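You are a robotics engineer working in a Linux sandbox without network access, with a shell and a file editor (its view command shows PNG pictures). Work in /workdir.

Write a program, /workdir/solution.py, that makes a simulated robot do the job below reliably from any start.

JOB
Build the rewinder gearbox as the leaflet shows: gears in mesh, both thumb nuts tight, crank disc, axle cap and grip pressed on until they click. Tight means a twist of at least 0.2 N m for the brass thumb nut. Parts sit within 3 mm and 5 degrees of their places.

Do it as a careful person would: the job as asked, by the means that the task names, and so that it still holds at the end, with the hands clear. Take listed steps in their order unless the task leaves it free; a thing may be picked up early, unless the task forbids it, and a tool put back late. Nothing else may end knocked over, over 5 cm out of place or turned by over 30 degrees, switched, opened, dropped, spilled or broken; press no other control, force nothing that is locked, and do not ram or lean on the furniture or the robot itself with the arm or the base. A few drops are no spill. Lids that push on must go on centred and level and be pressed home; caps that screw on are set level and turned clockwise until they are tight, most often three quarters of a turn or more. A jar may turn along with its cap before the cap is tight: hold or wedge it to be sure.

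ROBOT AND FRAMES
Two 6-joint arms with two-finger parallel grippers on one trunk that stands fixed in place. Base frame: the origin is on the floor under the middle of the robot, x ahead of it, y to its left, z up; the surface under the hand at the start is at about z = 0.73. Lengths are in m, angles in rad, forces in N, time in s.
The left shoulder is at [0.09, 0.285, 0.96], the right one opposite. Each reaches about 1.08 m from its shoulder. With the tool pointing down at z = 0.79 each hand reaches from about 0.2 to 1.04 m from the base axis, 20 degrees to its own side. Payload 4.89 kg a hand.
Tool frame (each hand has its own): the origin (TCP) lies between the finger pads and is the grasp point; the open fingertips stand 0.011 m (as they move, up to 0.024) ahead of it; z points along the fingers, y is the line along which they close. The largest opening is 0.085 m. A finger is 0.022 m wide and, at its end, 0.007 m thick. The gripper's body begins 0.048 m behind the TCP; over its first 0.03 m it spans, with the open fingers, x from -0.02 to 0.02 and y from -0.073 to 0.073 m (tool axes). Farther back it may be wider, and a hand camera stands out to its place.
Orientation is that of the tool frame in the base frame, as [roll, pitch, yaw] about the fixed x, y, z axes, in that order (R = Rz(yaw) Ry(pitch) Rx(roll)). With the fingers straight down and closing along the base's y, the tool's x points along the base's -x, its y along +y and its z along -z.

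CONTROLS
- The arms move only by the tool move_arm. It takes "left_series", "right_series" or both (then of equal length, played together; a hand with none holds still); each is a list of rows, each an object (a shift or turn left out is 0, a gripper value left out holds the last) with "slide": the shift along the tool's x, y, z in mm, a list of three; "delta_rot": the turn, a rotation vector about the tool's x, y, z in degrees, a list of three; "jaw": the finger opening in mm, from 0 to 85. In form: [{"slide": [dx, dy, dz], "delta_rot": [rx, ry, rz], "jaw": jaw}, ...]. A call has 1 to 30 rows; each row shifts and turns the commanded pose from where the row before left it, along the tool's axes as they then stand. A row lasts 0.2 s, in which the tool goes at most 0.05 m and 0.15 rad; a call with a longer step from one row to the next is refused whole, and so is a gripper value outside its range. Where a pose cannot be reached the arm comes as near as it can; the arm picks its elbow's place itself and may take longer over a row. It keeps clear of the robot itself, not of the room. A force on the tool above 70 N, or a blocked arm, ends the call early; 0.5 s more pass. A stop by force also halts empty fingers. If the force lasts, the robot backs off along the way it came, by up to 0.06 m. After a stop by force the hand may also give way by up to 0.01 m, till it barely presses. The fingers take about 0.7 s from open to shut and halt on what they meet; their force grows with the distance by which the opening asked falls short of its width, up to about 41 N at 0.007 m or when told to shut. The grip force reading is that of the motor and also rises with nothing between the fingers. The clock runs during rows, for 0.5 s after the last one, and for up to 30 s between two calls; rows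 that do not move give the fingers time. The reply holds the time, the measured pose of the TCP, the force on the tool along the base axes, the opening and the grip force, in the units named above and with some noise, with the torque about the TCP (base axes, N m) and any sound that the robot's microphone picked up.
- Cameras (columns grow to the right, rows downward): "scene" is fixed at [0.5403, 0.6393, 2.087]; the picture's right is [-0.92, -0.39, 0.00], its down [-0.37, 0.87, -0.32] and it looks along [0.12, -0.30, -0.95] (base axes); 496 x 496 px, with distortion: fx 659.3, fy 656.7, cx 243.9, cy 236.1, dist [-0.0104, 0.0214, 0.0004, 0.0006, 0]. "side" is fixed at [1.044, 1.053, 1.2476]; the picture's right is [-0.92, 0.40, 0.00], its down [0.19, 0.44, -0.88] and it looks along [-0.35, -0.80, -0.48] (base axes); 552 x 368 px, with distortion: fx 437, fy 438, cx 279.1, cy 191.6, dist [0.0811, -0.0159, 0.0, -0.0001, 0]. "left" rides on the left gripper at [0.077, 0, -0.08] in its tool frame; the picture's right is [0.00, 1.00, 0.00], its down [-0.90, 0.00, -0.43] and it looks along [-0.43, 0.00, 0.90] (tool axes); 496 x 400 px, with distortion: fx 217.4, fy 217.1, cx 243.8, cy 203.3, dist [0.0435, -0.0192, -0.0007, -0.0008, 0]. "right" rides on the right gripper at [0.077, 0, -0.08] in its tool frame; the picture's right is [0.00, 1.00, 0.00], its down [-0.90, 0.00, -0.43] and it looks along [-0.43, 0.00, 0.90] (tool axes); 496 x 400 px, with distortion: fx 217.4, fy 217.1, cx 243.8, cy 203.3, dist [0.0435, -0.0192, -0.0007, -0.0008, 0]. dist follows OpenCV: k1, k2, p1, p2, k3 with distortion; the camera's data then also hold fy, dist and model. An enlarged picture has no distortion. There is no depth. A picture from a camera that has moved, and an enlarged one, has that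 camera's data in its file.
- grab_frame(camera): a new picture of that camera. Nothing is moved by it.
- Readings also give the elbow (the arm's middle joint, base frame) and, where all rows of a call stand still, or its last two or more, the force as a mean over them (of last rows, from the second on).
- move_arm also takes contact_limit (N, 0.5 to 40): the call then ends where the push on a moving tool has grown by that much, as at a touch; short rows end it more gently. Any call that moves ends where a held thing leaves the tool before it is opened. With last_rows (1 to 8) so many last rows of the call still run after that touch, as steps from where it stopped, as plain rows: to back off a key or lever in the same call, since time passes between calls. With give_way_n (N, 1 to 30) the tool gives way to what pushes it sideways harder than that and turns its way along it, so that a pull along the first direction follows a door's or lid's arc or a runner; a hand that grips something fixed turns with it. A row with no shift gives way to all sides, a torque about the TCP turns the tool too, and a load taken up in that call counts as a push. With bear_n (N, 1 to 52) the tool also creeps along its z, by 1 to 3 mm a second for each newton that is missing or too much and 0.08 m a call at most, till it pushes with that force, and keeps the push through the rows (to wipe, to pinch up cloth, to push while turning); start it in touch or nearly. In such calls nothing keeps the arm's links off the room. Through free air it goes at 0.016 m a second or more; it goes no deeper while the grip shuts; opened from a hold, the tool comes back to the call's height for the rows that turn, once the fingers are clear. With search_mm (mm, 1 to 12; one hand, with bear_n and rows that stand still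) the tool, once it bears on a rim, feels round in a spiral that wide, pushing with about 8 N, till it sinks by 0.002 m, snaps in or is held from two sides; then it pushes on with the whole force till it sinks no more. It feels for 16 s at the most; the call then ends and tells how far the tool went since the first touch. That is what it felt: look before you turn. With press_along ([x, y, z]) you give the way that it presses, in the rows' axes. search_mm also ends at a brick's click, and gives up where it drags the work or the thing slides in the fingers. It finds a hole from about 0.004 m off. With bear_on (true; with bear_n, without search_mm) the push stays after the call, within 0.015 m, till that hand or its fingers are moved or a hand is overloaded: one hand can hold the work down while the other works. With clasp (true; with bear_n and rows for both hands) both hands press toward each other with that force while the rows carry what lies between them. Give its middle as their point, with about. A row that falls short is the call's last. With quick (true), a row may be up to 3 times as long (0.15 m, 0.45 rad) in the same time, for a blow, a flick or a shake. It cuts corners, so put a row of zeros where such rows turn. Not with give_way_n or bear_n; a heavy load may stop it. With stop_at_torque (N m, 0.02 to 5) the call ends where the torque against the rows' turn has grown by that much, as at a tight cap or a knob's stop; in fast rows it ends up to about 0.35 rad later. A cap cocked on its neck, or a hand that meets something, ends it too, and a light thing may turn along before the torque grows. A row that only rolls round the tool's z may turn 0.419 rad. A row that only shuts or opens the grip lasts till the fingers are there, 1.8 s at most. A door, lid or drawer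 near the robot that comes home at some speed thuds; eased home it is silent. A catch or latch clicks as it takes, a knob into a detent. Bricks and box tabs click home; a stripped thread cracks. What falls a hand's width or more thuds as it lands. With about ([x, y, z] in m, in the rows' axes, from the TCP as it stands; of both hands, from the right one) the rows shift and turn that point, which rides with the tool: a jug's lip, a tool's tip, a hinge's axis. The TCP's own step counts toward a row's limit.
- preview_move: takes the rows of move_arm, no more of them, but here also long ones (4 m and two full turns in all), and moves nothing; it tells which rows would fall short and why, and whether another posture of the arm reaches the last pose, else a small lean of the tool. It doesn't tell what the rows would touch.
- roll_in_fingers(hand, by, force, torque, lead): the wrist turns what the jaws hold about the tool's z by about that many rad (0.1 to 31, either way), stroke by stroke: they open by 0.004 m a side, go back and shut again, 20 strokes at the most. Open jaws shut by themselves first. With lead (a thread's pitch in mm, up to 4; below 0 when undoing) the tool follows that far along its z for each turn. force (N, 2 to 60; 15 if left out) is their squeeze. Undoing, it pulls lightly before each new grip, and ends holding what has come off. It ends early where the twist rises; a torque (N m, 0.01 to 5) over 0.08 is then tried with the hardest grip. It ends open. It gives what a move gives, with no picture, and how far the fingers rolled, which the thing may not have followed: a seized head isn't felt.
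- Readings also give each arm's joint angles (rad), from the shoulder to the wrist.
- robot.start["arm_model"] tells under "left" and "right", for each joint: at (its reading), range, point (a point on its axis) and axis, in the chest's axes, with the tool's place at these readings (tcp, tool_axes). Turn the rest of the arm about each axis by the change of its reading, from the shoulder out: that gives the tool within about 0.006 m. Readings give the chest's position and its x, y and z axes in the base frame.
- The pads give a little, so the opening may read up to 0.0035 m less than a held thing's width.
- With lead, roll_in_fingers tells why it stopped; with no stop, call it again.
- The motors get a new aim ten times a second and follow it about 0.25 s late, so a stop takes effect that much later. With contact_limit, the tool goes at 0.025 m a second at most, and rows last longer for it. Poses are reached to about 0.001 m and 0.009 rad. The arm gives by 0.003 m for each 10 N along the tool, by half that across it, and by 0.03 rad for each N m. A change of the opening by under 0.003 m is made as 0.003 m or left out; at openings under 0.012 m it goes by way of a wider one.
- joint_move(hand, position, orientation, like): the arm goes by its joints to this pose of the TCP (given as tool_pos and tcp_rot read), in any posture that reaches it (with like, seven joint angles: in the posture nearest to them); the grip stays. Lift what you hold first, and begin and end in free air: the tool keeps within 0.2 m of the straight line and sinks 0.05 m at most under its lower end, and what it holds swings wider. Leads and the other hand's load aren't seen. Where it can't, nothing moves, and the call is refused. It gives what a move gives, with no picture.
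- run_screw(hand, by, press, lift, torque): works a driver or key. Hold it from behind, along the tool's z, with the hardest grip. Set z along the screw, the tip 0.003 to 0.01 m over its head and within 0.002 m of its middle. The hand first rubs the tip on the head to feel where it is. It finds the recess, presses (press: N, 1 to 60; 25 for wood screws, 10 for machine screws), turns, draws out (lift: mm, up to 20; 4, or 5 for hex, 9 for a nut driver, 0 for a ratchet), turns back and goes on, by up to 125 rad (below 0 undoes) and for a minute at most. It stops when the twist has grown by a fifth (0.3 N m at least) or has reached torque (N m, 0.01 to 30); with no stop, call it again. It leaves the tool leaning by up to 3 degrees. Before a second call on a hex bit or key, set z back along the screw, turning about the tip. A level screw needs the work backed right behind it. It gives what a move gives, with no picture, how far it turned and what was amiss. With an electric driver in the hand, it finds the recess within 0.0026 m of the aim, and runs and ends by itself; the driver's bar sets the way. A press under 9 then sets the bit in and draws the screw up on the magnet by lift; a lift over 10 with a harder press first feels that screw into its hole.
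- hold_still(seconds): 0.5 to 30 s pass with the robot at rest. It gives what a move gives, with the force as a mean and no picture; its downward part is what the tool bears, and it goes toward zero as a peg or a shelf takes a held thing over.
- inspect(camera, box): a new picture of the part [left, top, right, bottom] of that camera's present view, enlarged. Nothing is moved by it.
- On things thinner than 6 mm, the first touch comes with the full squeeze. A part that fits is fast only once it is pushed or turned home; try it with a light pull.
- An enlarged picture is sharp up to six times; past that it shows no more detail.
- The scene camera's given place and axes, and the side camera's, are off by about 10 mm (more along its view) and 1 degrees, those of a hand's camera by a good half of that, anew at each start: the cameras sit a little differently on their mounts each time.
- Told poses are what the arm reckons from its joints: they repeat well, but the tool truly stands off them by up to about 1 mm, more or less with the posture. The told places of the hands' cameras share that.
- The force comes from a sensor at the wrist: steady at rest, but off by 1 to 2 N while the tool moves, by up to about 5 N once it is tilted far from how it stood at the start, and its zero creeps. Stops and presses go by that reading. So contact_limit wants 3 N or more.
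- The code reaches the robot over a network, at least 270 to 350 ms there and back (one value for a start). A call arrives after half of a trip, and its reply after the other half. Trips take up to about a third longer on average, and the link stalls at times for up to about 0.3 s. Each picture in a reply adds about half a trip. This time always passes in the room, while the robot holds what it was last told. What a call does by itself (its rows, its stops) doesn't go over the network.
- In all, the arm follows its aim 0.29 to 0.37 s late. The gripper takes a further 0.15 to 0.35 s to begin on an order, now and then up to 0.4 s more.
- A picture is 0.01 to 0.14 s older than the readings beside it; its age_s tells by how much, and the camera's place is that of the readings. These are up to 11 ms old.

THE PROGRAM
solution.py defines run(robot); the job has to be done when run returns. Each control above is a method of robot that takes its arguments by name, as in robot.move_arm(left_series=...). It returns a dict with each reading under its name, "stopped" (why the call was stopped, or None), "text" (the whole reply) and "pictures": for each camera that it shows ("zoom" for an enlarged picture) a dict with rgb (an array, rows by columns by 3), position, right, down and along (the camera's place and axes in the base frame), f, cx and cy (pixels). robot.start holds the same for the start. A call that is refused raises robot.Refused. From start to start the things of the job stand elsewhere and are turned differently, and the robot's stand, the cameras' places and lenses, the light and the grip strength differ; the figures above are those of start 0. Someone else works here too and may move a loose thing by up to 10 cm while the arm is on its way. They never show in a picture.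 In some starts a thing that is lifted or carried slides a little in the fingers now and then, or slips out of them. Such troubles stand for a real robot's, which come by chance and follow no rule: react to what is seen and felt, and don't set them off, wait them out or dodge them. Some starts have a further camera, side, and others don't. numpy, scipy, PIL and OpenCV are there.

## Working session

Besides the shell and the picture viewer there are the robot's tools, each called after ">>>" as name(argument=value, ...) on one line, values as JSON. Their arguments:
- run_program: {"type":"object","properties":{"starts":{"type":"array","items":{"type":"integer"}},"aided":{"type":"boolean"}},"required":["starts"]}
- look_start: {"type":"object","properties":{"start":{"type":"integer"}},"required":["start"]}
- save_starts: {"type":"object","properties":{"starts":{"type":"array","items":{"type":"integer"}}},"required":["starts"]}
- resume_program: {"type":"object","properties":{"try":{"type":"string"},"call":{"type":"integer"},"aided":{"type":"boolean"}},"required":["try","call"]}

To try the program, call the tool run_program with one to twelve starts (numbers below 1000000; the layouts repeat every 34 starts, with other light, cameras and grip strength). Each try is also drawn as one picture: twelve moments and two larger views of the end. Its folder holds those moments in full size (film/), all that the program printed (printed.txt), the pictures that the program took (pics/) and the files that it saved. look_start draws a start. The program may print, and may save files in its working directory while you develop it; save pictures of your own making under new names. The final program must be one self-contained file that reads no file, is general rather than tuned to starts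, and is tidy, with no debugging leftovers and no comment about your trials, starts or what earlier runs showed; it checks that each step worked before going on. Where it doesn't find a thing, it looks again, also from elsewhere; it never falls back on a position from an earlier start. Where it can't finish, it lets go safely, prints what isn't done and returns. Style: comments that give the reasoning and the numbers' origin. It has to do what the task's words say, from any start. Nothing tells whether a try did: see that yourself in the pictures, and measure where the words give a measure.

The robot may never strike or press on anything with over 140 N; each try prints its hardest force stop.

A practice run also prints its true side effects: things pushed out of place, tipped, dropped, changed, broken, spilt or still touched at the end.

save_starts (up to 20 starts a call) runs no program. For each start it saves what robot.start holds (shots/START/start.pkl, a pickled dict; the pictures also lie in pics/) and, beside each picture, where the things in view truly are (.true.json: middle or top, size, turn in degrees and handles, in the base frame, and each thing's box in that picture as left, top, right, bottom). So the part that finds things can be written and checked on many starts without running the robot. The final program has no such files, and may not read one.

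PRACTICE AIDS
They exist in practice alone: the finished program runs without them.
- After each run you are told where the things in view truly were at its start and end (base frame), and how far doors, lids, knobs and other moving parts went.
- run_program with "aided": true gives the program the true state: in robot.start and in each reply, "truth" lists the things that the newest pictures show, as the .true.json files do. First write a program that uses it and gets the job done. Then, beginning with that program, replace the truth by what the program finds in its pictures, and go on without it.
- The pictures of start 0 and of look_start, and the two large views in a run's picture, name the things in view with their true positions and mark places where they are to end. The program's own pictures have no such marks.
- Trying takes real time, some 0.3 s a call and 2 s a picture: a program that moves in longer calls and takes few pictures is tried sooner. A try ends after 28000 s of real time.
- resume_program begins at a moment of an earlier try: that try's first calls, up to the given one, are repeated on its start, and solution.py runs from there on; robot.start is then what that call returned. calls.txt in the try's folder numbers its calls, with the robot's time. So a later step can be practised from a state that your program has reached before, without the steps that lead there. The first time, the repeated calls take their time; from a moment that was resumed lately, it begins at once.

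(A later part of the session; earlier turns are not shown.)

```bash
cd /workdir; cat src/10_maths.py src/20_shapes.py
```

```text
import itertools

import cv2
import numpy as np
from scipy.optimize import least_squares
from scipy.spatial.transform import Rotation

MM = 0.001
DEG = np.pi / 180
EX, EY, UP = np.eye(3)


# ---------------------------------------------------------------------------
# Geometry
# ---------------------------------------------------------------------------

def unit(v):
    return v / np.maximum(np.linalg.norm(v, axis=-1, keepdims=True), 1e-12)


def turn(vector):
    """Rotation matrix of a rotation vector."""
    return cv2.Rodrigues(np.asarray(vector, float))[0]


def turn_vector(matrix):
    return Rotation.from_matrix(matrix).as_rotvec()


def angle_between(a, b):
    return float(np.arccos(np.clip(unit(a) @ unit(b), -1, 1)))


def swing(a, b):
    """The smallest rotation that takes direction a to direction b."""
    axis = np.cross(a, b)
    if np.linalg.norm(axis) < 1e-9:
        axis = np.cross(a, EX if abs(a[0]) < 0.9 else EY)
    return turn(unit(axis) * angle_between(a, b))


def wrap(angle):
    return (angle + np.pi) % (2 * np.pi) - np.pi


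def level(angle):
    """Horizontal unit vector with this bearing."""
    return np.array([np.cos(angle), np.sin(angle), 0.0])


def bearing(v):
    return float(np.arctan2(v[1], v[0]))


class Pose:
    """A rigid frame. pose(points) maps its points to the parent frame."""

    def __init__(self, p=(0, 0, 0), R=np.eye(3)):
        self.p = np.array(p, float)
        self.R = np.array(R, float)

    def __call__(self, points):
        return np.asarray(points) @ self.R.T + self.p

    def __matmul__(self, other):
        return Pose(self(other.p), self.R @ other.R)

    def local(self, points):
        return (np.asarray(points) - self.p) @ self.R

    def inverse(self):
        return Pose(-self.R.T @ self.p, self.R.T)

    def shifted(self, by):
        return Pose(self.p + by, self.R)

    def turned(self, rotation, about):
        return Pose(about + rotation @ (self.p - about), rotation @ self.R)

    @property
    def axis(self):
        return self.R[:, 2]


# ---------------------------------------------------------------------------
# Shapes: what the cameras look for and what the hand must keep clear of
# ---------------------------------------------------------------------------

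class Shape:
    """A part made of upright drums and boxes, with the edges that show on it.

    All arguments are in mm, in the part's own frame (z = 0 at its foot).
    drums: (x, y, radius, z0, z1)      solids whose rims and sides are edges
    boxes: (x, y, half x, half y, z0, z1)
    rings: (x, y, radius, z)           further circles: bores and painted dots
    teeth: (count, root radius, tip radius, z0, z1) of a gear's wheel
    bulk:  drums that hide things but have no clean edges (pinions, domes)
    """

    def __init__(self, tint, drums=(), boxes=(), rings=(), teeth=None, bulk=()):
        self.tint = tint
        self.drums = np.array(drums, float).reshape(-1, 5) * MM
        self.boxes = np.array(boxes, float).reshape(-1, 6) * MM
        self.rings = np.array(rings, float).reshape(-1, 4) * MM
        self.solids = np.vstack([self.drums, np.array(bulk, float).reshape(-1, 5) * MM])
        self.teeth = teeth
        if teeth:
            _, root, tip, z0, z1 = teeth
            self.solids = np.vstack([self.solids, np.array([0, 0, (root + tip) / 2, z0, z1]) * MM])
        self.hulls = [np.vstack([circle(x, y, r, z, 16)[0] for z in (z0, z1)])
                      for x, y, r, z0, z1 in self.solids]
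        self.hulls += [np.array(list(itertools.product((x - a, x + a), (y - b, y + b), (z0, z1))))
                       for x, y, a, b, z0, z1 in self.boxes]
        self.corners = np.vstack(self.hulls)
        self.height = self.corners[:, 2].max()
        self.middle = np.array([0, 0, self.height / 2])
        self.radius = teeth[2] * MM if teeth else np.hypot(*self.corners[:, :2].T).max()
        self.extent = np.hypot(self.radius, self.height / 2)
        self._creases = {}

    def creases(self, step, with_teeth):
        """Points and tangents of the edges that do not depend on the viewpoint."""
        if (step, with_teeth) not in self._creases:
            rims = [(x, y, r, z) for x, y, r, z0, z1 in self.drums for z in (z0, z1)]
            found = [circle(x, y, r, z, max(12, int(2 * np.pi * r / step)))
                     for x, y, r, z in [*rims, *self.rings]]
            for x, y, a, b, z0, z1 in self.boxes:
                loop = [(x - a, y - b), (x + a, y - b), (x + a, y + b), (x - a, y + b)]
                for (c, d), z in itertools.product(zip(loop, loop[1:] + loop[:1]), (z0, z1)):
                    found.append(line((*c, z), (*d, z), step))
            if self.teeth and with_teeth:
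                found += tooth_edges(*self.teeth)
            self._creases[step, with_teeth] = [np.vstack(a) for a in zip(*found)]
        return self._creases[step, with_teeth]

    def edges(self, eye, step, with_teeth=True):
        """Points and tangents of the edges that can be seen from eye."""
        found = [self.creases(step, with_teeth)]
        for x, y, r, z0, z1 in self.drums:
            away = np.hypot(eye[0] - x, eye[1] - y)
            if away > 1.3 * r:
                for side in (-1, 1):
                    at = r * level(bearing(eye - (x, y, 0)) + side * np.arccos(r / away))
                    found.append(line(at + (x, y, z0), at + (x, y, z1), step))
        points, tangents = (np.vstack(a) for a in zip(*found))
        seen = ~self.hides(points, eye, -0.06 * MM)
        return points[seen], tangents[seen]

    def hides(self, points, eye, margin):
        """Which points have a solid, grown by margin, between them and eye."""
        ray = eye - points
        ray[np.abs(ray) < 1e-9] = 1e-9

        def slab(k, low, high):
            a = (low - margin - points[:, k, None]) / ray[:, k, None]
            b = (high + margin - points[:, k, None]) / ray[:, k, None]
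            return np.minimum(a, b), np.maximum(a, b)

        def cut(*spans):
            enter = np.max([s[0] for s in spans], axis=0)
            leave = np.min([s[1] for s in spans], axis=0)
            return ((enter < leave) & (leave > 0) & (enter < 1)).any(axis=1)

        x, y, r, z0, z1 = self.solids.T
        dx, dy = points[:, :1] - x, points[:, 1:2] - y
        square = (ray[:, :2] ** 2).sum(axis=1, keepdims=True)
        nearest = -(dx * ray[:, :1] + dy * ray[:, 1:2]) / square
        half = np.sqrt(np.maximum(nearest ** 2 - (dx ** 2 + dy ** 2 - (r + margin) ** 2) / square, 0))
        hidden = cut((nearest - half, nearest + half), slab(2, z0, z1))
        x, y, a, b, z0, z1 = self.boxes.T
        return hidden | cut(slab(0, x - a, x + a), slab(1, y - b, y + b), slab(2, z0, z1))

    def distance(self, points):
        """Signed distance of points (own frame) from the solids."""
        px, py, pz = (points[..., k, None] for k in range(3))
        x, y, r, z0, z1 = self.solids.T
        if self.teeth:
            r = np.append(r[:-1], self.radius)
        gaps = [[np.hypot(px - x, py - y) - r, np.maximum(z0 - pz, pz - z1)]]
        x, y, a, b, z0, z1 = self.boxes.T
        gaps.append([np.abs(px - x) - a, np.abs(py - y) - b, np.maximum(z0 - pz, pz - z1)])
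        each = [np.linalg.norm(np.maximum(g, 0), axis=0) + np.minimum(np.max(g, axis=0), 0) for g in gaps]
        return np.concatenate(each, axis=-1).min(axis=-1)


def circle(x, y, r, z, count):
    a = np.arange(count) * 2 * np.pi / count
    return (np.c_[x + r * np.cos(a), y + r * np.sin(a), np.full(count, z)],
            np.c_[-np.sin(a), np.cos(a), np.zeros(count)])


def line(start, end, step):
    start, end = np.array(start, float), np.array(end, float)
    count = max(1, round(np.linalg.norm(end - start) / step))
    share = (np.arange(count)[:, None] + 0.5) / count
    return start + share * (end - start), np.tile(unit(end - start), (count, 1))


def tooth_edges(count, root, tip, z0, z1):
    """Flanks of a wheel's teeth on its two faces, and the root circle between them."""
    outline = [((root + 0.5, 1.3), (root + 2.0, 1.3)), ((tip - 2.0, 1.15), (tip - 0.3, 0.45))]
    found = []
    for k, z in itertools.product(range(count), (z0, z1)):
        spin = turn(UP * 2 * np.pi * k / count) * MM
        for ((r0, w0), (r1, w1)), side in itertools.product(outline, (-1, 1)):
            found.append(line(spin @ (r0, side * w0, z), spin @ (r1, side * w1, z), 2 * MM))
    return found
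```

```bash
cd /workdir; cat src/30_vision.py
```

```text
# ---------------------------------------------------------------------------
# Vision: pictures, a coarse search by templates and a fine fit to edges
# ---------------------------------------------------------------------------

# Hue (degrees), its tolerance, and the saturation range over which a pixel
# begins to count. Yellow and brass share the board's hue, so they need more
# saturation; the cutting mat is a bluer green (hue 150) than the gear.
HUES = {'red': (358, 11, 0.25, 0.45), 'orange': (19, 9, 0.40, 0.60), 'yellow': (47, 13, 0.50, 0.70),
        'brass': (40, 13, 0.48, 0.68), 'green': (122, 17, 0.15, 0.35), 'blue': (222, 16, 0.30, 0.50),
        'purple': (266, 20, 0.22, 0.42)}


def ramp(x, low, high):
    return np.clip((x - low) / (high - low), 0, 1)


def likeness(rgb, tint):
    """How much each pixel looks like this material, from 0 to 1."""
    hue, saturation, value = cv2.split(cv2.cvtColor(rgb / np.float32(255), cv2.COLOR_RGB2HSV))
    if tint == 'white':
        return ramp(rgb[..., 2] / np.float32(255), 0.3, 0.9) * ramp(saturation, 0.3, 0.08)
    if tint == 'black':
        return ramp(value, 0.42, 0.2) * ramp(saturation * value, 0.16, 0.08)
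    if tint == 'grey':
        return ramp(saturation, 0.22, 0.12) * ramp(value, 0.72, 0.6) * ramp(value, 0.12, 0.22)
    centre, width, low, high = HUES[tint]
    off = np.abs((hue - centre + 180) % 360 - 180)
    return ramp(off, 1.4 * width, 0.8 * width) * ramp(saturation, low, high) * ramp(value, 0.05, 0.12)


class View:
    """A picture without distortion and its pinhole camera (x right, y down, z along)."""

    def __init__(self, rgb, camera, f, centre, told=None, screens=()):
        self.rgb = rgb
        self.camera = camera
        self.f = f
        self.centre = np.array(centre, float)
        self.told = told                 # the camera's pose before its mount error is taken out
        self.screens = list(screens)     # (shape, pose) of known things that may hide the subject
        self._smooth = None

    def project(self, points):
        seen = self.camera.local(points)
        return self.centre + self.f * seen[..., :2] / np.maximum(seen[..., 2:], 1e-3)

    def on_plane(self, pixels, z):
        """Where the rays through these pixels meet the height z."""
        flat = (np.asarray(pixels, float) - self.centre) / self.f
        ray = np.concatenate([flat, np.ones_like(flat[..., :1])], axis=-1) @ self.camera.R.T
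        return self.camera.p + ray * (z - self.camera.p[2]) / ray[..., 2:]

    def covers(self, pixels, border=0):
        size = np.array(self.rgb.shape[1::-1]) - 1
        return ((pixels >= border) & (pixels <= size - border)).all(axis=-1)

    def matrix(self):
        lens = np.array([[self.f, 0, self.centre[0]], [0, self.f, self.centre[1]], [0, 0, 1]])
        return lens @ self.camera.R.T

    def smooth(self):
        if self._smooth is None:
            self._smooth = cv2.GaussianBlur(self.rgb.astype(np.float32), (0, 0), 0.8)
        return self._smooth

    def hidden(self, points):
        result = np.zeros(len(points), bool)
        for shape, pose in self.screens:
            result |= shape.hides(pose.local(points), pose.local(self.camera.p), 0.3 * MM)
        return result


def from_above(views, middle, half, grain, heading=0.0):
    """Pictures taken from one spot, redrawn for a camera there that looks straight down.

    A level thing then keeps its shape wherever it lies. The result spans
    middle +- half (x along heading), with grain metres to a pixel.
    """
    camera = Pose(views[0].camera.p, turn(UP * heading) @ np.diag([1.0, -1, -1]))
    size = np.ceil(2 * np.broadcast_to(half, 2) / grain).astype(int)
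    result = View(np.zeros((size[1], size[0], 3), np.uint8), camera,
                  (camera.p[2] - middle[2]) / grain, (0, 0), screens=views[0].screens)
    result.centre = (size - 1) / 2 - result.project(middle)
    result.known = np.zeros(size[::-1], np.uint8)
    for view in views:
        shrink = grain * view.f / np.linalg.norm(middle - camera.p)
        source = cv2.GaussianBlur(view.rgb, (0, 0), max(0.3, 0.4 * shrink))
        warp = result.matrix() @ np.linalg.inv(view.matrix())
        inside = cv2.warpPerspective(np.full(source.shape[:2], 255, np.uint8), warp, tuple(size)) == 255
        drawn = cv2.warpPerspective(source, warp, tuple(size), borderMode=cv2.BORDER_REPLICATE)
        use = inside | (result.known == 0)
        result.rgb[use] = drawn[use]
        result.known[inside] = 1
    return result


def evidence(view, tint, grain):
    """Three maps for templates: edge direction (doubled angle, two maps) and the material."""
    image = np.log(cv2.GaussianBlur(view.rgb.astype(np.float32), (0, 0), 0.6) + 25)
    gx, gy = (cv2.Sobel(image, cv2.CV_32F, *order) / 8 for order in ((1, 0), (0, 1)))
    xx, yy, xy = (gx * gx).mean(axis=2), (gy * gy).mean(axis=2), (gx * gy).mean(axis=2)
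    # Faint and strong edges count alike once they stand above the picture's grain.
    scale = cv2.erode(view.known, np.ones((5, 5))) / (xx + yy + 0.035 ** 2)
    like = likeness(view.rgb, tint).astype(np.float32)
    contrast = (like - cv2.GaussianBlur(like, (0, 0), 3 * MM / grain)) * view.known
    maps = [cv2.GaussianBlur(m * scale, (0, 0), 0.8) for m in (xx - yy, 2 * xy)]
    return cv2.merge([*maps, contrast * np.float32(grain / MM)])


def outline(view, shape, pose, step, with_teeth=True):
    """The shape's visible edge points, their pixels and the edges' normals in the picture."""
    points, tangents = shape.edges(pose.local(view.camera.p), step, with_teeth)
    pixels = view.project(pose(points))
    along = view.project(pose(points + 0.1 * MM * tangents)) - pixels
    length = np.linalg.norm(along, axis=1) / (0.1 * MM * view.f / np.linalg.norm(pose.p - view.camera.p))
    keep = (length > 0.25) & ~view.hidden(pose(points))
    along = unit(along[keep])
    return points[keep], pixels[keep], np.c_[-along[:, 1], along[:, 0]], np.minimum(length[keep], 1.0)


def silhouette(view, shape, pose, size, corner=(0, 0)):
    mask = np.zeros(size, np.uint8)
    for hull in shape.hulls:
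        pixels = np.round((view.project(pose(hull)) - corner) * 8).astype(np.int32)
        cv2.fillConvexPoly(mask, cv2.convexHull(pixels), 1, shift=3)
    return mask


def template_scores(view, maps, shape, pose, grain):
    """Score of the posed shape for each pixel to which its middle could be shifted."""
    middle = view.project(pose(shape.middle))
    reach = int(np.abs(view.project(pose(shape.corners)) - middle).max()) + 3
    size = 2 * reach + 1
    step = max(1.2 * MM, 2 * grain)
    _, pixels, normals, lengths = outline(view, shape, pose, step, with_teeth=False)
    template = np.zeros((size, size, 3), np.float32)
    template[..., 2] = 2 * silhouette(view, shape, pose, (size, size), middle - reach)
    column, row = np.clip(np.round(pixels - middle + reach).astype(int), 0, size - 1).T
    weight = lengths * step / grain
    template[row, column, 0] = weight * (normals[:, 0] ** 2 - normals[:, 1] ** 2)
    template[row, column, 1] = weight * 2 * normals[:, 0] * normals[:, 1]
    scores = sum(cv2.filter2D(m, -1, t, borderType=cv2.BORDER_CONSTANT)
                 for m, t in zip(cv2.split(maps), cv2.split(template)))
    # An edge that the template has and the picture lacks counts against it.
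    return (scores - 0.25 * weight.sum()) * grain / MM


def search(views, shape, rotations, middle, span, floor=None, keep=5):
    """Poses at which the shape may stand, best first, with its middle within span of middle.

    floor (low, high) limits the height of the shape's lowest point.
    """
    grain = np.clip(shape.extent / 28, 0.4 * MM, 2 * MM)
    flats = [from_above([v], middle, span + 1.5 * shape.extent + 6 * MM, grain) for v in views]
    maps = [evidence(flat, shape.tint, grain) for flat in flats]
    steps = np.arange(-span, span + grain, 1.5 * grain)
    grid = middle + np.array(np.meshgrid(steps, steps, steps[np.abs(steps) < 16 * MM])).reshape(3, -1).T
    cells = [np.clip(np.round(flat.project(grid)).astype(int), 0, flat.rgb.shape[0] - 1).T for flat in flats]
    found = []
    for R in rotations:
        pose = Pose(middle - R @ shape.middle, R)
        allowed = np.ones(len(grid), bool)
        if floor is not None:
            lowest = grid[:, 2] - middle[2] + pose(shape.corners)[:, 2].min()
            allowed = (lowest > floor[0]) & (lowest < floor[1])
        if allowed.any():
            total = sum(template_scores(flat, m, shape, pose, grain)[row, column]
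                        for flat, m, (column, row) in zip(flats, maps, cells))
            best = np.argmax(np.where(allowed, total, -np.inf))
            found.append((total[best], pose.shifted(grid[best] - middle)))
    return [pose for _, pose in sorted(found, key=lambda f: -f[0])[:keep]]


def edge_matches(view, shape, pose, reach, step):
    """For each model edge point, the nearest clear edge of the picture within reach (m).

    Returns model points, matched pixels, normals, and weights (0 where there is none).
    """
    points, pixels, normals, lengths = outline(view, shape, pose, step)
    radius = max(2.5, reach * view.f / np.linalg.norm(pose(shape.middle) - view.camera.p))
    keep = view.covers(pixels, radius + 4)
    points, pixels, normals, lengths = points[keep], pixels[keep], normals[keep], lengths[keep]
    if not len(points):
        return points, pixels, normals, lengths, lengths
    offsets = np.arange(-np.ceil(radius) - 2, np.ceil(radius) + 2.5)
    along = np.c_[normals[:, 1], -normals[:, 0]]
    strips = []
    for side in (-1.5, 0, 1.5):
        at = (pixels + side * along)[:, None] + offsets[None, :, None] * normals[:, None]
        strips.append(cv2.remap(view.smooth(), at.astype(np.float32), None, cv2.INTER_LINEAR))
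    profile = np.mean(strips, axis=0)
    across = np.linalg.norm(profile[:, 2:] - profile[:, :-2], axis=2) / 2
    lengthwise = np.linalg.norm(strips[2] - strips[0], axis=2)[:, 1:-1] / 3
    before, here, after = across[:, :-2], across[:, 1:-1], across[:, 2:]
    # A peak must be sharp, above the noise, and of an edge that runs the model's way.
    noise = 2.0 + 0.012 * np.linalg.norm(profile[:, 2:-2], axis=2)
    clear = here ** 2 / (here ** 2 + noise ** 2) * ramp(lengthwise[:, 1:-1] / (here + 1e-3), 0.8, 0.4)
    clear *= (here > before) & (here >= after)
    offsets = offsets[2:-2]
    merit = clear * (here + 1e-3) ** 0.2 * np.exp(-0.5 * (offsets / (0.7 * radius)) ** 2)
    pick = np.arange(len(points)), merit.argmax(axis=1)
    bend = np.minimum(before[pick] - 2 * here[pick] + after[pick], -1e-6)
    shift = offsets[pick[1]] + np.clip(0.5 * (before[pick] - after[pick]) / bend, -0.5, 0.5)
    return points, pixels + shift[:, None] * normals, normals, clear[pick] * lengths, lengths


def misfit(view, pose, points, pixels, normals):
    """Distances (m, at the part) of the projected model points from their matched edges."""
    world = pose(points)
    return ((view.project(world) - pixels) * normals).sum(axis=1) * view.camera.local(world)[:, 2] / view.f


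class Fit:
    """A pose with the share and the length (mm) of the model's edges that the pictures confirm."""

    def __init__(self, pose, share, length, colour):
        self.pose, self.share, self.length, self.colour = pose, share, length, colour
        self.score = length * (1 - 0.35 / max(share, 0.01))


def refine(views, shape, pose, reaches=(2.0, 1.2, 0.7, 0.4, 0.3), stiffness=None):
    """Fit the pose to the edges in all views, with a window (mm) that narrows each round.

    stiffness (6 x 6, for a shift of the middle and a turn about it, world axes)
    holds the pose to where it began, in units of one edge point.
    """
    step = max(0.8 * MM, shape.extent / 40)
    stiffness = np.zeros((6, 6)) if stiffness is None else stiffness
    scale = np.r_[np.ones(3), np.full(3, shape.extent)]
    moved = np.zeros(6)
    for reach in np.array(reaches) * MM:
        matches = [edge_matches(view, shape, pose, reach, step) for view in views]
        for _ in range(3):
            middle = pose(shape.middle)
            normal, pull = np.diag(0.02 * scale ** 2) + stiffness, -stiffness @ moved
            for view, (points, pixels, normals, weights, _) in zip(views, matches):
                error = misfit(view, pose, points, pixels, normals)
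                flat = (pixels - view.centre) / view.f
                slope = np.c_[normals, -(normals * flat).sum(axis=1)] @ view.camera.R.T
                jacobian = np.c_[slope, np.cross(pose(points) - middle, slope)]
                weights = weights / (1 + (error / (0.5 * reach)) ** 2) ** 2
                normal += jacobian.T @ (jacobian * weights[:, None])
                pull -= jacobian.T @ (error * weights)
            change = np.linalg.solve(normal, pull)
            moved += change
            pose = pose.turned(turn(change[3:]), middle).shifted(change[:3])
    return judge(views, shape, pose, step)


def judge(views, shape, pose, step):
    confirmed, expected, colours = 0.0, 1e-9, []
    for view in views:
        points, pixels, normals, weights, lengths = edge_matches(view, shape, pose, 0.5 * MM, step)
        pixel = np.linalg.norm(pose.p - view.camera.p) / view.f
        error = misfit(view, pose, points, pixels, normals) / max(0.25 * MM, 0.8 * pixel)
        confirmed += (weights * np.exp(-0.5 * error ** 2)).sum()
        expected += lengths.sum()
        inside = silhouette(view, shape, pose, view.rgb.shape[:2])
        for screen in view.screens:
            if np.linalg.norm(screen[1].p - view.camera.p) < np.linalg.norm(pose.p - view.camera.p):
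                inside &= 1 - silhouette(view, *screen, inside.shape)
        colours.append(view.rgb[::3, ::3][inside[::3, ::3] > 0])
    colours = np.vstack(colours)
    colour = float(likeness(colours[None], shape.tint).mean()) if len(colours) else 0.0
    return Fit(pose, confirmed / expected, confirmed * step / MM, colour)
```

```bash
cd /workdir; cat x/lib0.py w/common.py w/viz.py w/a6.py w/a7.py; cat solution.py | tail -80
```

```text
import numpy as np, time, pickle, cv2
from scipy.spatial.transform import Rotation as Rot
np.set_printoptions(precision=4,suppress=True,linewidth=200)
def rv(v): return Rot.from_rotvec(v).as_matrix()
def lg(R): return Rot.from_matrix(R).as_rotvec()
def down(yaw,lean=0.0):
    # camera on the side opposite to heading yaw; lean>0: fingers point toward heading (camera goes down)
    return rv([0,0,yaw])@np.diag([-1.,1,-1])@rv([0,-lean,0])
class Arm:
    def __init__(s,robot,side='left'):
        s.r=robot; s.side=side; s.take(robot.start); s.cp=s.p.copy(); s.cR=s.R.copy()
    def take(s,d):
        s.d=d; k=s.side
        s.p=np.array(d[k+'_tool_pos']); s.R=Rot.from_euler('xyz',d[k+'_tcp_rot']).as_matrix()
        s.F=np.array(d[k+'_wrist_force']); s.M=np.array(d[k+'_moment']); s.w=d[k+'_width']; s.q=np.array(d[k+'_joint angles'])
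    def rows(s,rows,**kw):
        d=s.r.move_arm(**{s.side+'_series':rows},**kw); s.take(d)
        for r in rows:
            s.cp=s.cp+s.cR@np.array(r.get('slide',[0,0,0]))/1000; s.cR=s.cR@rv(np.radians(r.get('delta_rot',[0,0,0])))
        if d['stopped'] or any(k in kw for k in('bear_n','give_way_n')): s.cp=s.p.copy(); s.cR=s.R.copy()
        return d
    def go(s,p,R=None,jaw=None,step=0.045,still=0,**kw):
        p=np.array(p,float); R=s.cR if R is None else R
        w=lg(s.cR.T@R); n=max(1,int(np.ceil(max(np.linalg.norm(p-s.cp)/step,np.linalg.norm(w)/0.14))))
        rows=[]; Rk=s.cR; dp=(p-s.cp)/n
        for i in range(n):
            r={'slide':list(map(float,Rk.T@dp*1000)),'delta_rot':list(map(float,np.degrees(w/n)))}
            if jaw is not None: r['jaw']=jaw
            rows.append(r); Rk=Rk@rv(w/n)
        rows+=[{'slide':[0,0,0]}]*still
        for i in range(0,len(rows),30): d=s.rows(rows[i:i+30],**kw)
        return d
    def jaw(s,j): return s.rows([{'jaw':j}])
def proj(c,P):
    v=np.atleast_2d(P)-c['position']; z=v@c['along']
    return np.c_[c['cx']+c['f']*(v@c['right'])/z, c['cy']+c['f']*(v@c['down'])/z]
O=np.array([0.06,0.42,0.96])
def reach(p,R):
    z=R[:,2]; w=p-0.242*z-O
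    al=np.arctan2(w[1],w[0])+np.arcsin(0.134/np.hypot(w[0],w[1]))
    n=np.array([-np.sin(al),np.cos(al),0]); u=np.cross(z,n); u/=np.linalg.norm(u)
    c=w-0.1*u
    return np.hypot(c[0]*np.cos(al)+c[1]*np.sin(al),c[2]), np.arctan2(np.cross(-R[:,0],u)@z,-R[:,0]@u), al
CAM=np.array([0.077,0,-0.08]); CR=np.array([[0,-0.9026,-0.4305],[1,0,0],[0,-0.4305,0.9026]])
def zoom(robot,a,P,rad,tag=None,log=None):
    Rc=a.R@CR
    c=dict(position=a.p+a.R@CAM,right=Rc[:,0],down=Rc[:,1],along=Rc[:,2],f=217.4,cx=243.8,cy=203.3)
    u=proj(c,P)[0]; half=max(33,217.4*rad/((P-c['position'])@c['along']))
    box=[max(0,u[0]-half*1.25),max(0,u[1]-half),min(496,u[0]+half*1.25),min(400,u[1]+half)]
    d=robot.inspect(camera='left',box=[float(b) for b in box])
    z=d['pictures']['zoom']
    if log is not None: log.append(dict(tag=tag,cam=z,P=np.array(P),p=a.p.copy(),R=a.R.copy(),truth=d.get('truth')))
    return z
def goq(a,p,R,**kw):
    # turn in pieces so that the wrist stays within its range
    q0=reach(a.cp,a.cR)[1]; q1=reach(p,R)[1]
    if abs(q1-q0)>2.5:
        Rm=a.cR@rv([0,0,-(q1-q0)/2]); a.go((a.cp+p)/2,Rm)
    return a.go(p,R,**kw)
import sys,pickle,glob,time,json,os
sys.path.insert(0,'/workdir/w')
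from mont import mont
def load_src(upto=99):
    return ''.join(open(f).read() for f in sorted(glob.glob('/workdir/src/*.py')) if int(os.path.basename(f)[:2])<=upto)
np.set_printoptions(precision=3,suppress=True,linewidth=200)
def mkview(c,x=np.zeros(6)):
    U,_,Vt=np.linalg.svd(np.c_[c['right'],c['down'],c['along']]); told=Pose(c['position'],U@Vt)
    return View(c['rgb'],told@Pose(x[3:6],turn(x[:3])),c['f'],(c['cx'],c['cy']),told)
def overlay(v,items,k=2,step=0.0008,crop=None):
    im=cv2.resize(v.rgb[...,::-1],None,fx=k,fy=k,interpolation=cv2.INTER_CUBIC); allp=[]
    for sh,pose in items:
        _,px,_,_=outline(v,sh,pose,step); allp.append(px)
        for u in px: 
            x,y=np.round((u+0.5)*k-0.5).astype(int)
            if 0<=x<im.shape[1] and 0<=y<im.shape[0]: im[y:y+(2 if crop else 1),x:x+(2 if crop else 1)]=(255,255,0) if sh.tint not in('blue','green') else (0,255,255)
    if crop:
        sh,pose=items[0]; c=(v.project(pose(sh.middle))+0.5)*k; h=int((sh.extent*1.15+0.002)*v.f/np.linalg.norm(pose.p-v.camera.p)*k)
        im=cv2.resize(cv2.getRectSubPix(im,(2*h,2*h),tuple(map(float,c))),(crop,crop),interpolation=cv2.INTER_AREA)
    return im
from a5 import *
T=log[0]['truth']; T=json.load(open('shots/33/pics/000_scene.true.json'))['things']
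def gear(t,h):
    def f(x):
        if t=='green': return Shape(t,drums=[(0,0,x[0],0.01,x[1]),(0,0,x[2],x[1],x[3])],rings=[(0,0,x[4],x[3])],teeth=(24,x[0],x[5],x[6],x[1]-x[7]),bulk=[(0,0,9.5,8,x[3]-1.5)])
        if t=='blue': return Shape(t,drums=[(0,0,x[0],0.01,x[1]),(0,0,x[2],x[1],x[3]),(0,0,x[8],x[3],x[9])],rings=[(0,0,x[4],x[9])],teeth=(24,x[0],x[5],x[6],x[1]-x[7]))
        return Shape(t,drums=[(0,0,x[0],0.01,x[1]),(0,0,x[2],x[1],x[3]),(0,0,x[8],x[3],x[9])],rings=[(0,0,x[4],x[9])],teeth=(24,x[0],x[5],x[6],x[1]-x[7]),bulk=[(0,0,9.5,8,x[3]-1.5)])
    return f,[21.3,8,7.2,17,2.7,25.5,1,1]+([6,h] if t!='green' else [])
def tube(t,r,h,b): return (lambda x:Shape(t,drums=[(0,0,x[0],x[4],x[1])],rings=[(0,0,x[2],x[3]),(0,0,x[2],x[4])])),[r,h,b,h,0]
def dome(t,h): return (lambda x:Shape(t,drums=[(0,0,x[0],0,x[1])],rings=[(0,0,x[2],0)],bulk=[(0,0,5,x[1],x[1]+1.5),(0,0,3,x[1],x[1]+3)])),[6.5,h,2.7]
G={1:gear('red',36),2:tube('white',7,9,2.75),3:gear('yellow',27),4:tube('white',7,18,2.75),5:gear('green',17),6:tube('white',7,27,2.75),7:gear('blue',27),8:tube('black',8,38,3.3),11:tube('brass',12.3,13,3.2),12:tube('brass',12.3,13,3.2),
13:((lambda x:Shape('orange',drums=[(0,0,x[0],x[5],x[1])],rings=[(0,0,x[2],x[3])])),[24,9,5.7,9,0,0]),14:dome('red',10),15:dome('purple',24)}
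def axes(step,lo,hi):
    out=[]
    for t in np.arange(lo,hi+1,step):
        n=max(1,int(round(360*np.sin(t*DEG)/step)))
        out+=[turn(level(2*np.pi*k/n)*t*DEG) for k in range(n)]
    return out
ims=[]
if __name__=='__main__':
  for i,(mk,x0) in G.items():
    V=[mkview(l['cam'],he) for l in log if l['tag']==i]; sh=mk(np.array(x0,float)); t0=time.time()
    C=search(V,sh,axes(15,0,90 if i!=15 else 105),np.array(T[i]['centre'])+[0.004,-0.003,0.002],0.012,floor=(0.726,0.746)); t1=time.time()
    F=[refine(V,sh,c@Pose(R=turn(UP*ph*DEG))) for c in C[:3] for ph in((0,5,10) if sh.teeth else (0,))]
    f=max(F,key=lambda f:f.score)
    print(i,T[i]['name'],'t %.1f %.1f'%(t1-t0,time.time()-t1),'err',(f.pose(sh.middle)-T[i]['centre'])*1000,'tilt %.1f/%d'%(angle_between(f.pose.axis,UP)/DEG,T[i]['tilt']),'share %.2f col %.2f'%(f.share,f.colour),np.round([g.score for g in F]))
    x=x0; pose=f.pose
    for it in range(2):
        x=meas(V,pose,mk,x,'    ',(1.0,0.6,0.4)); pose=refine(V,mk(x),pose,(0.7,0.4,0.3)).pose
    print('    foot',pose.p,'tilt %.1f'%(angle_between(pose.axis,UP)/DEG))
    ims+=[overlay(V[1],[(mk(x),pose)],3,crop=380)]
  mont(ims,5,1,'w/m.png')
from a6 import *
V=[mkview(l['cam'],he) for l in log if l['tag']==10]
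def br(x): return Shape('grey',boxes=[(0,0,x[0],x[1],x[2],6)],rings=[(s*x[3],0,x[4],6) for s in(-1,1)]+[(u,0,x[5],6) for u in X[:3]]+[(X[3],0,x[6],6),(x[7],0,x[8],6)])
x=[116,14,0,103.75,3.3,2.8,7.7,68.7,3.5]
pose=Pose([0.709,0.401,0.751],turn(UP*-135*DEG))
for it in range(2):
    f=refine(V,br(x),pose); pose=f.pose; print(f.share,pose.p*1000,turn_vector(pose.R)/DEG)
    x=meas(V,pose,br,x,'bridge',(1.5,1,0.6))
fl=from_above([V[0]],pose.p,(0.13,0.04),0.00025,bearing(pose.R[:,0])); 
ims=[fl.rgb[...,::-1].copy()]
for xx in range(-120,121,10):
    u=fl.project(pose([xx*MM,0.03,0])).astype(int); cv2.line(ims[0],tuple(u),(u[0],u[1]+(12 if xx%50==0 else 5)),(0,0,255))
cv2.imwrite('w/m2.png',ims[0])
# disc pin
V=[mkview(l['cam'],he) for l in log if l['tag']==13]
def dk(x): return Shape('orange',drums=[(0,0,24,0.3,8.8),(x[0],x[1],x[2],9,x[3])],rings=[(0,0,5.65,9.1)])
x=[17,0,3,27]; F=[refine(V,dk(x),Pose([0.5925,0.2092,0.742],turn(UP*a*DEG))) for a in range(0,360,8)]; f=max(F,key=lambda f:f.score); print(bearing(f.pose.R[:,0])/DEG,f.share)
meas(V,f.pose,dk,x,'pin')
V=[mkview(l['cam'],he) for l in log if l['tag']==11]
nk=lambda x:Shape('brass',drums=[(0,0,x[0],x[1],x[2])],rings=[(0,0,3.25,13)])
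x=[12.3,3.5,12.7]; f=refine(V,nk(x),Pose([0.578,0.317,0.742])); meas(V,f.pose,nk,x,'nut'); print(f.pose.p,f.share,f.pose.axis)
# leaflet
d=pickle.load(open('shots/25/start.pkl','rb'))['pictures']
def ray(c,u):
    K=np.array([[c['f'],0,c['cx']],[0,c['fy'],c['cy']],[0,0,1]]); n=cv2.undistortPoints(np.array([[u]],float),K,np.array(c['dist']))[0,0]
    return c['position'],unit(c['along']+n[0]*c['right']+n[1]*c['down'])
Rb=turn(UP*-135*DEG)
for a,b in (((81,33),(35.6,119.4)),((341,30),(208.3,102.8)),((107,178),(102.2,277.8)),((326,174),(258.9,217.8)),((44,190),(37,305)),((419,336),(410,220))):
    A=np.zeros((3,3));B=np.zeros(3)
    for c,u in((d['scene'],a),(d['side'],b)):
        o,r=ray(c,u); M=np.eye(3)-np.outer(r,r); A+=M;B+=M@o
    print((np.linalg.solve(A,B)-[0.709,0.33,0])@Rb)
# gripper from the side
ims=[]
for n,yaw,w in(('024',0,85),('028',0,14),('032',90,85),('035',90,14)):
    c=json.load(open(f'runs/004_start25/pics/{n}_zoom.json')); c={k:np.array(v) for k,v in c.items()}; c['rgb']=cv2.imread(f'runs/004_start25/pics/{n}_zoom.png')[...,::-1]
    v=mkview(c); tool=Pose([0.62,0.12,0.95],turn(UP*yaw*DEG)@np.diag([-1.,1,-1]))
    im=cv2.resize(c['rgb'][...,::-1],None,fx=2,fy=2,interpolation=cv2.INTER_CUBIC); im=(255*(im/255.)**0.6).astype(np.uint8)
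    for a in range(-120,121,20):
        for z in range(-160,41,20):
            u=(v.project(tool(np.array([a,0,z] if yaw==0 else [0,a,z])*MM))*2+0.5).astype(int); cv2.circle(im,tuple(u),3 if a==0 and z==0 else 1,(0,0,255),-1)
    ims.append(im[110:620,260:800][::-1].copy())
mont(ims,2,1.2,'w/m.png')
        s.r=robot; s.side=side; s.take(robot.start); s.cp=s.p.copy(); s.cR=s.R.copy()
    def take(s,d):
        s.d=d; k=s.side
        s.p=np.array(d[k+'_tool_pos']); s.R=Rot.from_euler('xyz',d[k+'_tcp_rot']).as_matrix()
        s.F=np.array(d[k+'_wrist_force']); s.M=np.array(d[k+'_moment']); s.w=d[k+'_width']; s.q=np.array(d[k+'_joint angles'])
    def rows(s,rows,**kw):
        d=s.r.move_arm(**{s.side+'_series':rows},**kw); s.take(d)
        for r in rows:
            s.cp=s.cp+s.cR@np.array(r.get('slide',[0,0,0]))/1000; s.cR=s.cR@rv(np.radians(r.get('delta_rot',[0,0,0])))
        if d['stopped'] or any(k in kw for k in('bear_n','give_way_n')): s.cp=s.p.copy(); s.cR=s.R.copy()
        return d
    def go(s,p,R=None,jaw=None,step=0.045,still=0,**kw):
        p=np.array(p,float); R=s.cR if R is None else R
        w=lg(s.cR.T@R); n=max(1,int(np.ceil(max(np.linalg.norm(p-s.cp)/step,np.linalg.norm(w)/0.14))))
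        rows=[]; Rk=s.cR; dp=(p-s.cp)/n
        for i in range(n):
            r={'slide':list(map(float,Rk.T@dp*1000)),'delta_rot':list(map(float,np.degrees(w/n)))}
            if jaw is not None: r['jaw']=jaw
            rows.append(r); Rk=Rk@rv(w/n)
        rows+=[{'slide':[0,0,0]}]*still
        for i in range(0,len(rows),30): d=s.rows(rows[i:i+30],**kw)
        return d
    def jaw(s,j): return s.rows([{'jaw':j}])
def proj(c,P):
    v=np.atleast_2d(P)-c['position']; z=v@c['along']
    return np.c_[c['cx']+c['f']*(v@c['right'])/z, c['cy']+c['f']*(v@c['down'])/z]
O=np.array([0.06,0.42,0.96])
def reach(p,R):
    z=R[:,2]; w=p-0.242*z-O
    al=np.arctan2(w[1],w[0])+np.arcsin(0.134/np.hypot(w[0],w[1]))
    n=np.array([-np.sin(al),np.cos(al),0]); u=np.cross(z,n); u/=np.linalg.norm(u)
    c=w-0.1*u
    return np.hypot(c[0]*np.cos(al)+c[1]*np.sin(al),c[2]), np.arctan2(np.cross(-R[:,0],u)@z,-R[:,0]@u), al
CAM=np.array([0.077,0,-0.08]); CR=np.array([[0,-0.9026,-0.4305],[1,0,0],[0,-0.4305,0.9026]])
def zoom(robot,a,P,rad,tag=None,log=None):
    Rc=a.R@CR
    c=dict(position=a.p+a.R@CAM,right=Rc[:,0],down=Rc[:,1],along=Rc[:,2],f=217.4,cx=243.8,cy=203.3)
    u=proj(c,P)[0]; half=max(33,217.4*rad/((P-c['position'])@c['along']))
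    box=[max(0,u[0]-half*1.25),max(0,u[1]-half),min(496,u[0]+half*1.25),min(400,u[1]+half)]
    d=robot.inspect(camera='left',box=[float(b) for b in box])
    z=d['pictures']['zoom']
    if log is not None: log.append(dict(tag=tag,cam=z,P=np.array(P),p=a.p.copy(),R=a.R.copy(),truth=d.get('truth')))
    return z
def goq(a,p,R,**kw):
    # turn in pieces so that the wrist stays within its range
    q0=reach(a.cp,a.cR)[1]; q1=reach(p,R)[1]
    if abs(q1-q0)>2.5:
        Rm=a.cR@rv([0,0,-(q1-q0)/2]); a.go((a.cp+p)/2,Rm)
    return a.go(p,R,**kw)
def run(robot):
    a=Arm(robot); log=[]
    print(reach(a.p,a.R),a.q)
    T=robot.start['truth']
    B=np.array(T[0]['centre']); B[2]=0.75
    az=reach(B,down(0))[2]
    a.go(B+[0,0,0.22],down(az))
    for yaw,lean,h in ((0,0,.12),(-1.3,0,.12),(-2.6,0,.12),(-2.6,-.4,.12),(-1.3,-.4,.13),(0,-.4,.12),(0,.3,.14),(1.3,0,.12),(2.6,0,.12),(2.6,-.4,.12),(1.3,.3,.14),(0,0,.18)):
        R=down(az+yaw,lean); p=B-R@[0,0,h]
        if reach(p,R)[0]>0.81: print('skip',yaw,lean); continue
        goq(a,p,R,still=2); print(yaw,lean,reach(a.p,a.R),a.q,(a.p-a.cp)*1000)
        zoom(robot,a,B+[0,0,0.02],0.11,'base',log)
    ex=np.array([-1,-1,0])/2**.5
    for x in (-0.09,-0.03,0.03,0.09):
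        R=down(-np.pi/4,0.25); P=B+ex*x+[0,0,0.03]; goq(a,P-R@[0,0,0.09],R,still=2); zoom(robot,a,P,0.05,'pins',log)
        zoom(robot,a,P+[0,0,0.02],0.02,'pins',log)
    for i,t in enumerate(T[1:],1):
        P=np.array(t['centre']); az=reach(P,down(0))[2]
        r=0.13 if 'bridge' in t['name'] else max(t['size'])*0.62+0.008
        a.go(np.r_[a.cp[:2],0.9]) if reach(np.r_[a.cp[:2],0.9],a.cR)[0]<0.8 else None
        first=True
        for yaw,lean in ((-1.2,-0.2),(0,0.3),(1.2,0)):
            R=down(az+yaw,lean); h=0.14 if 'bridge' in t['name'] else 0.085
            for k in range(20):
                Rk=rv(np.array([np.sin(az),-np.cos(az),0])*0.05*k)@R; p=P-Rk@[0,0,h]
                if reach(p,Rk)[0]<0.8: break
            p[2]=max(p[2],0.85)
            if first: goq(a,np.r_[p[:2],0.9],Rk); first=False
            goq(a,p,Rk,still=2,jaw=85)
            zoom(robot,a,P,r,i,log)
    pickle.dump(log,open('log.pkl','wb'))
```

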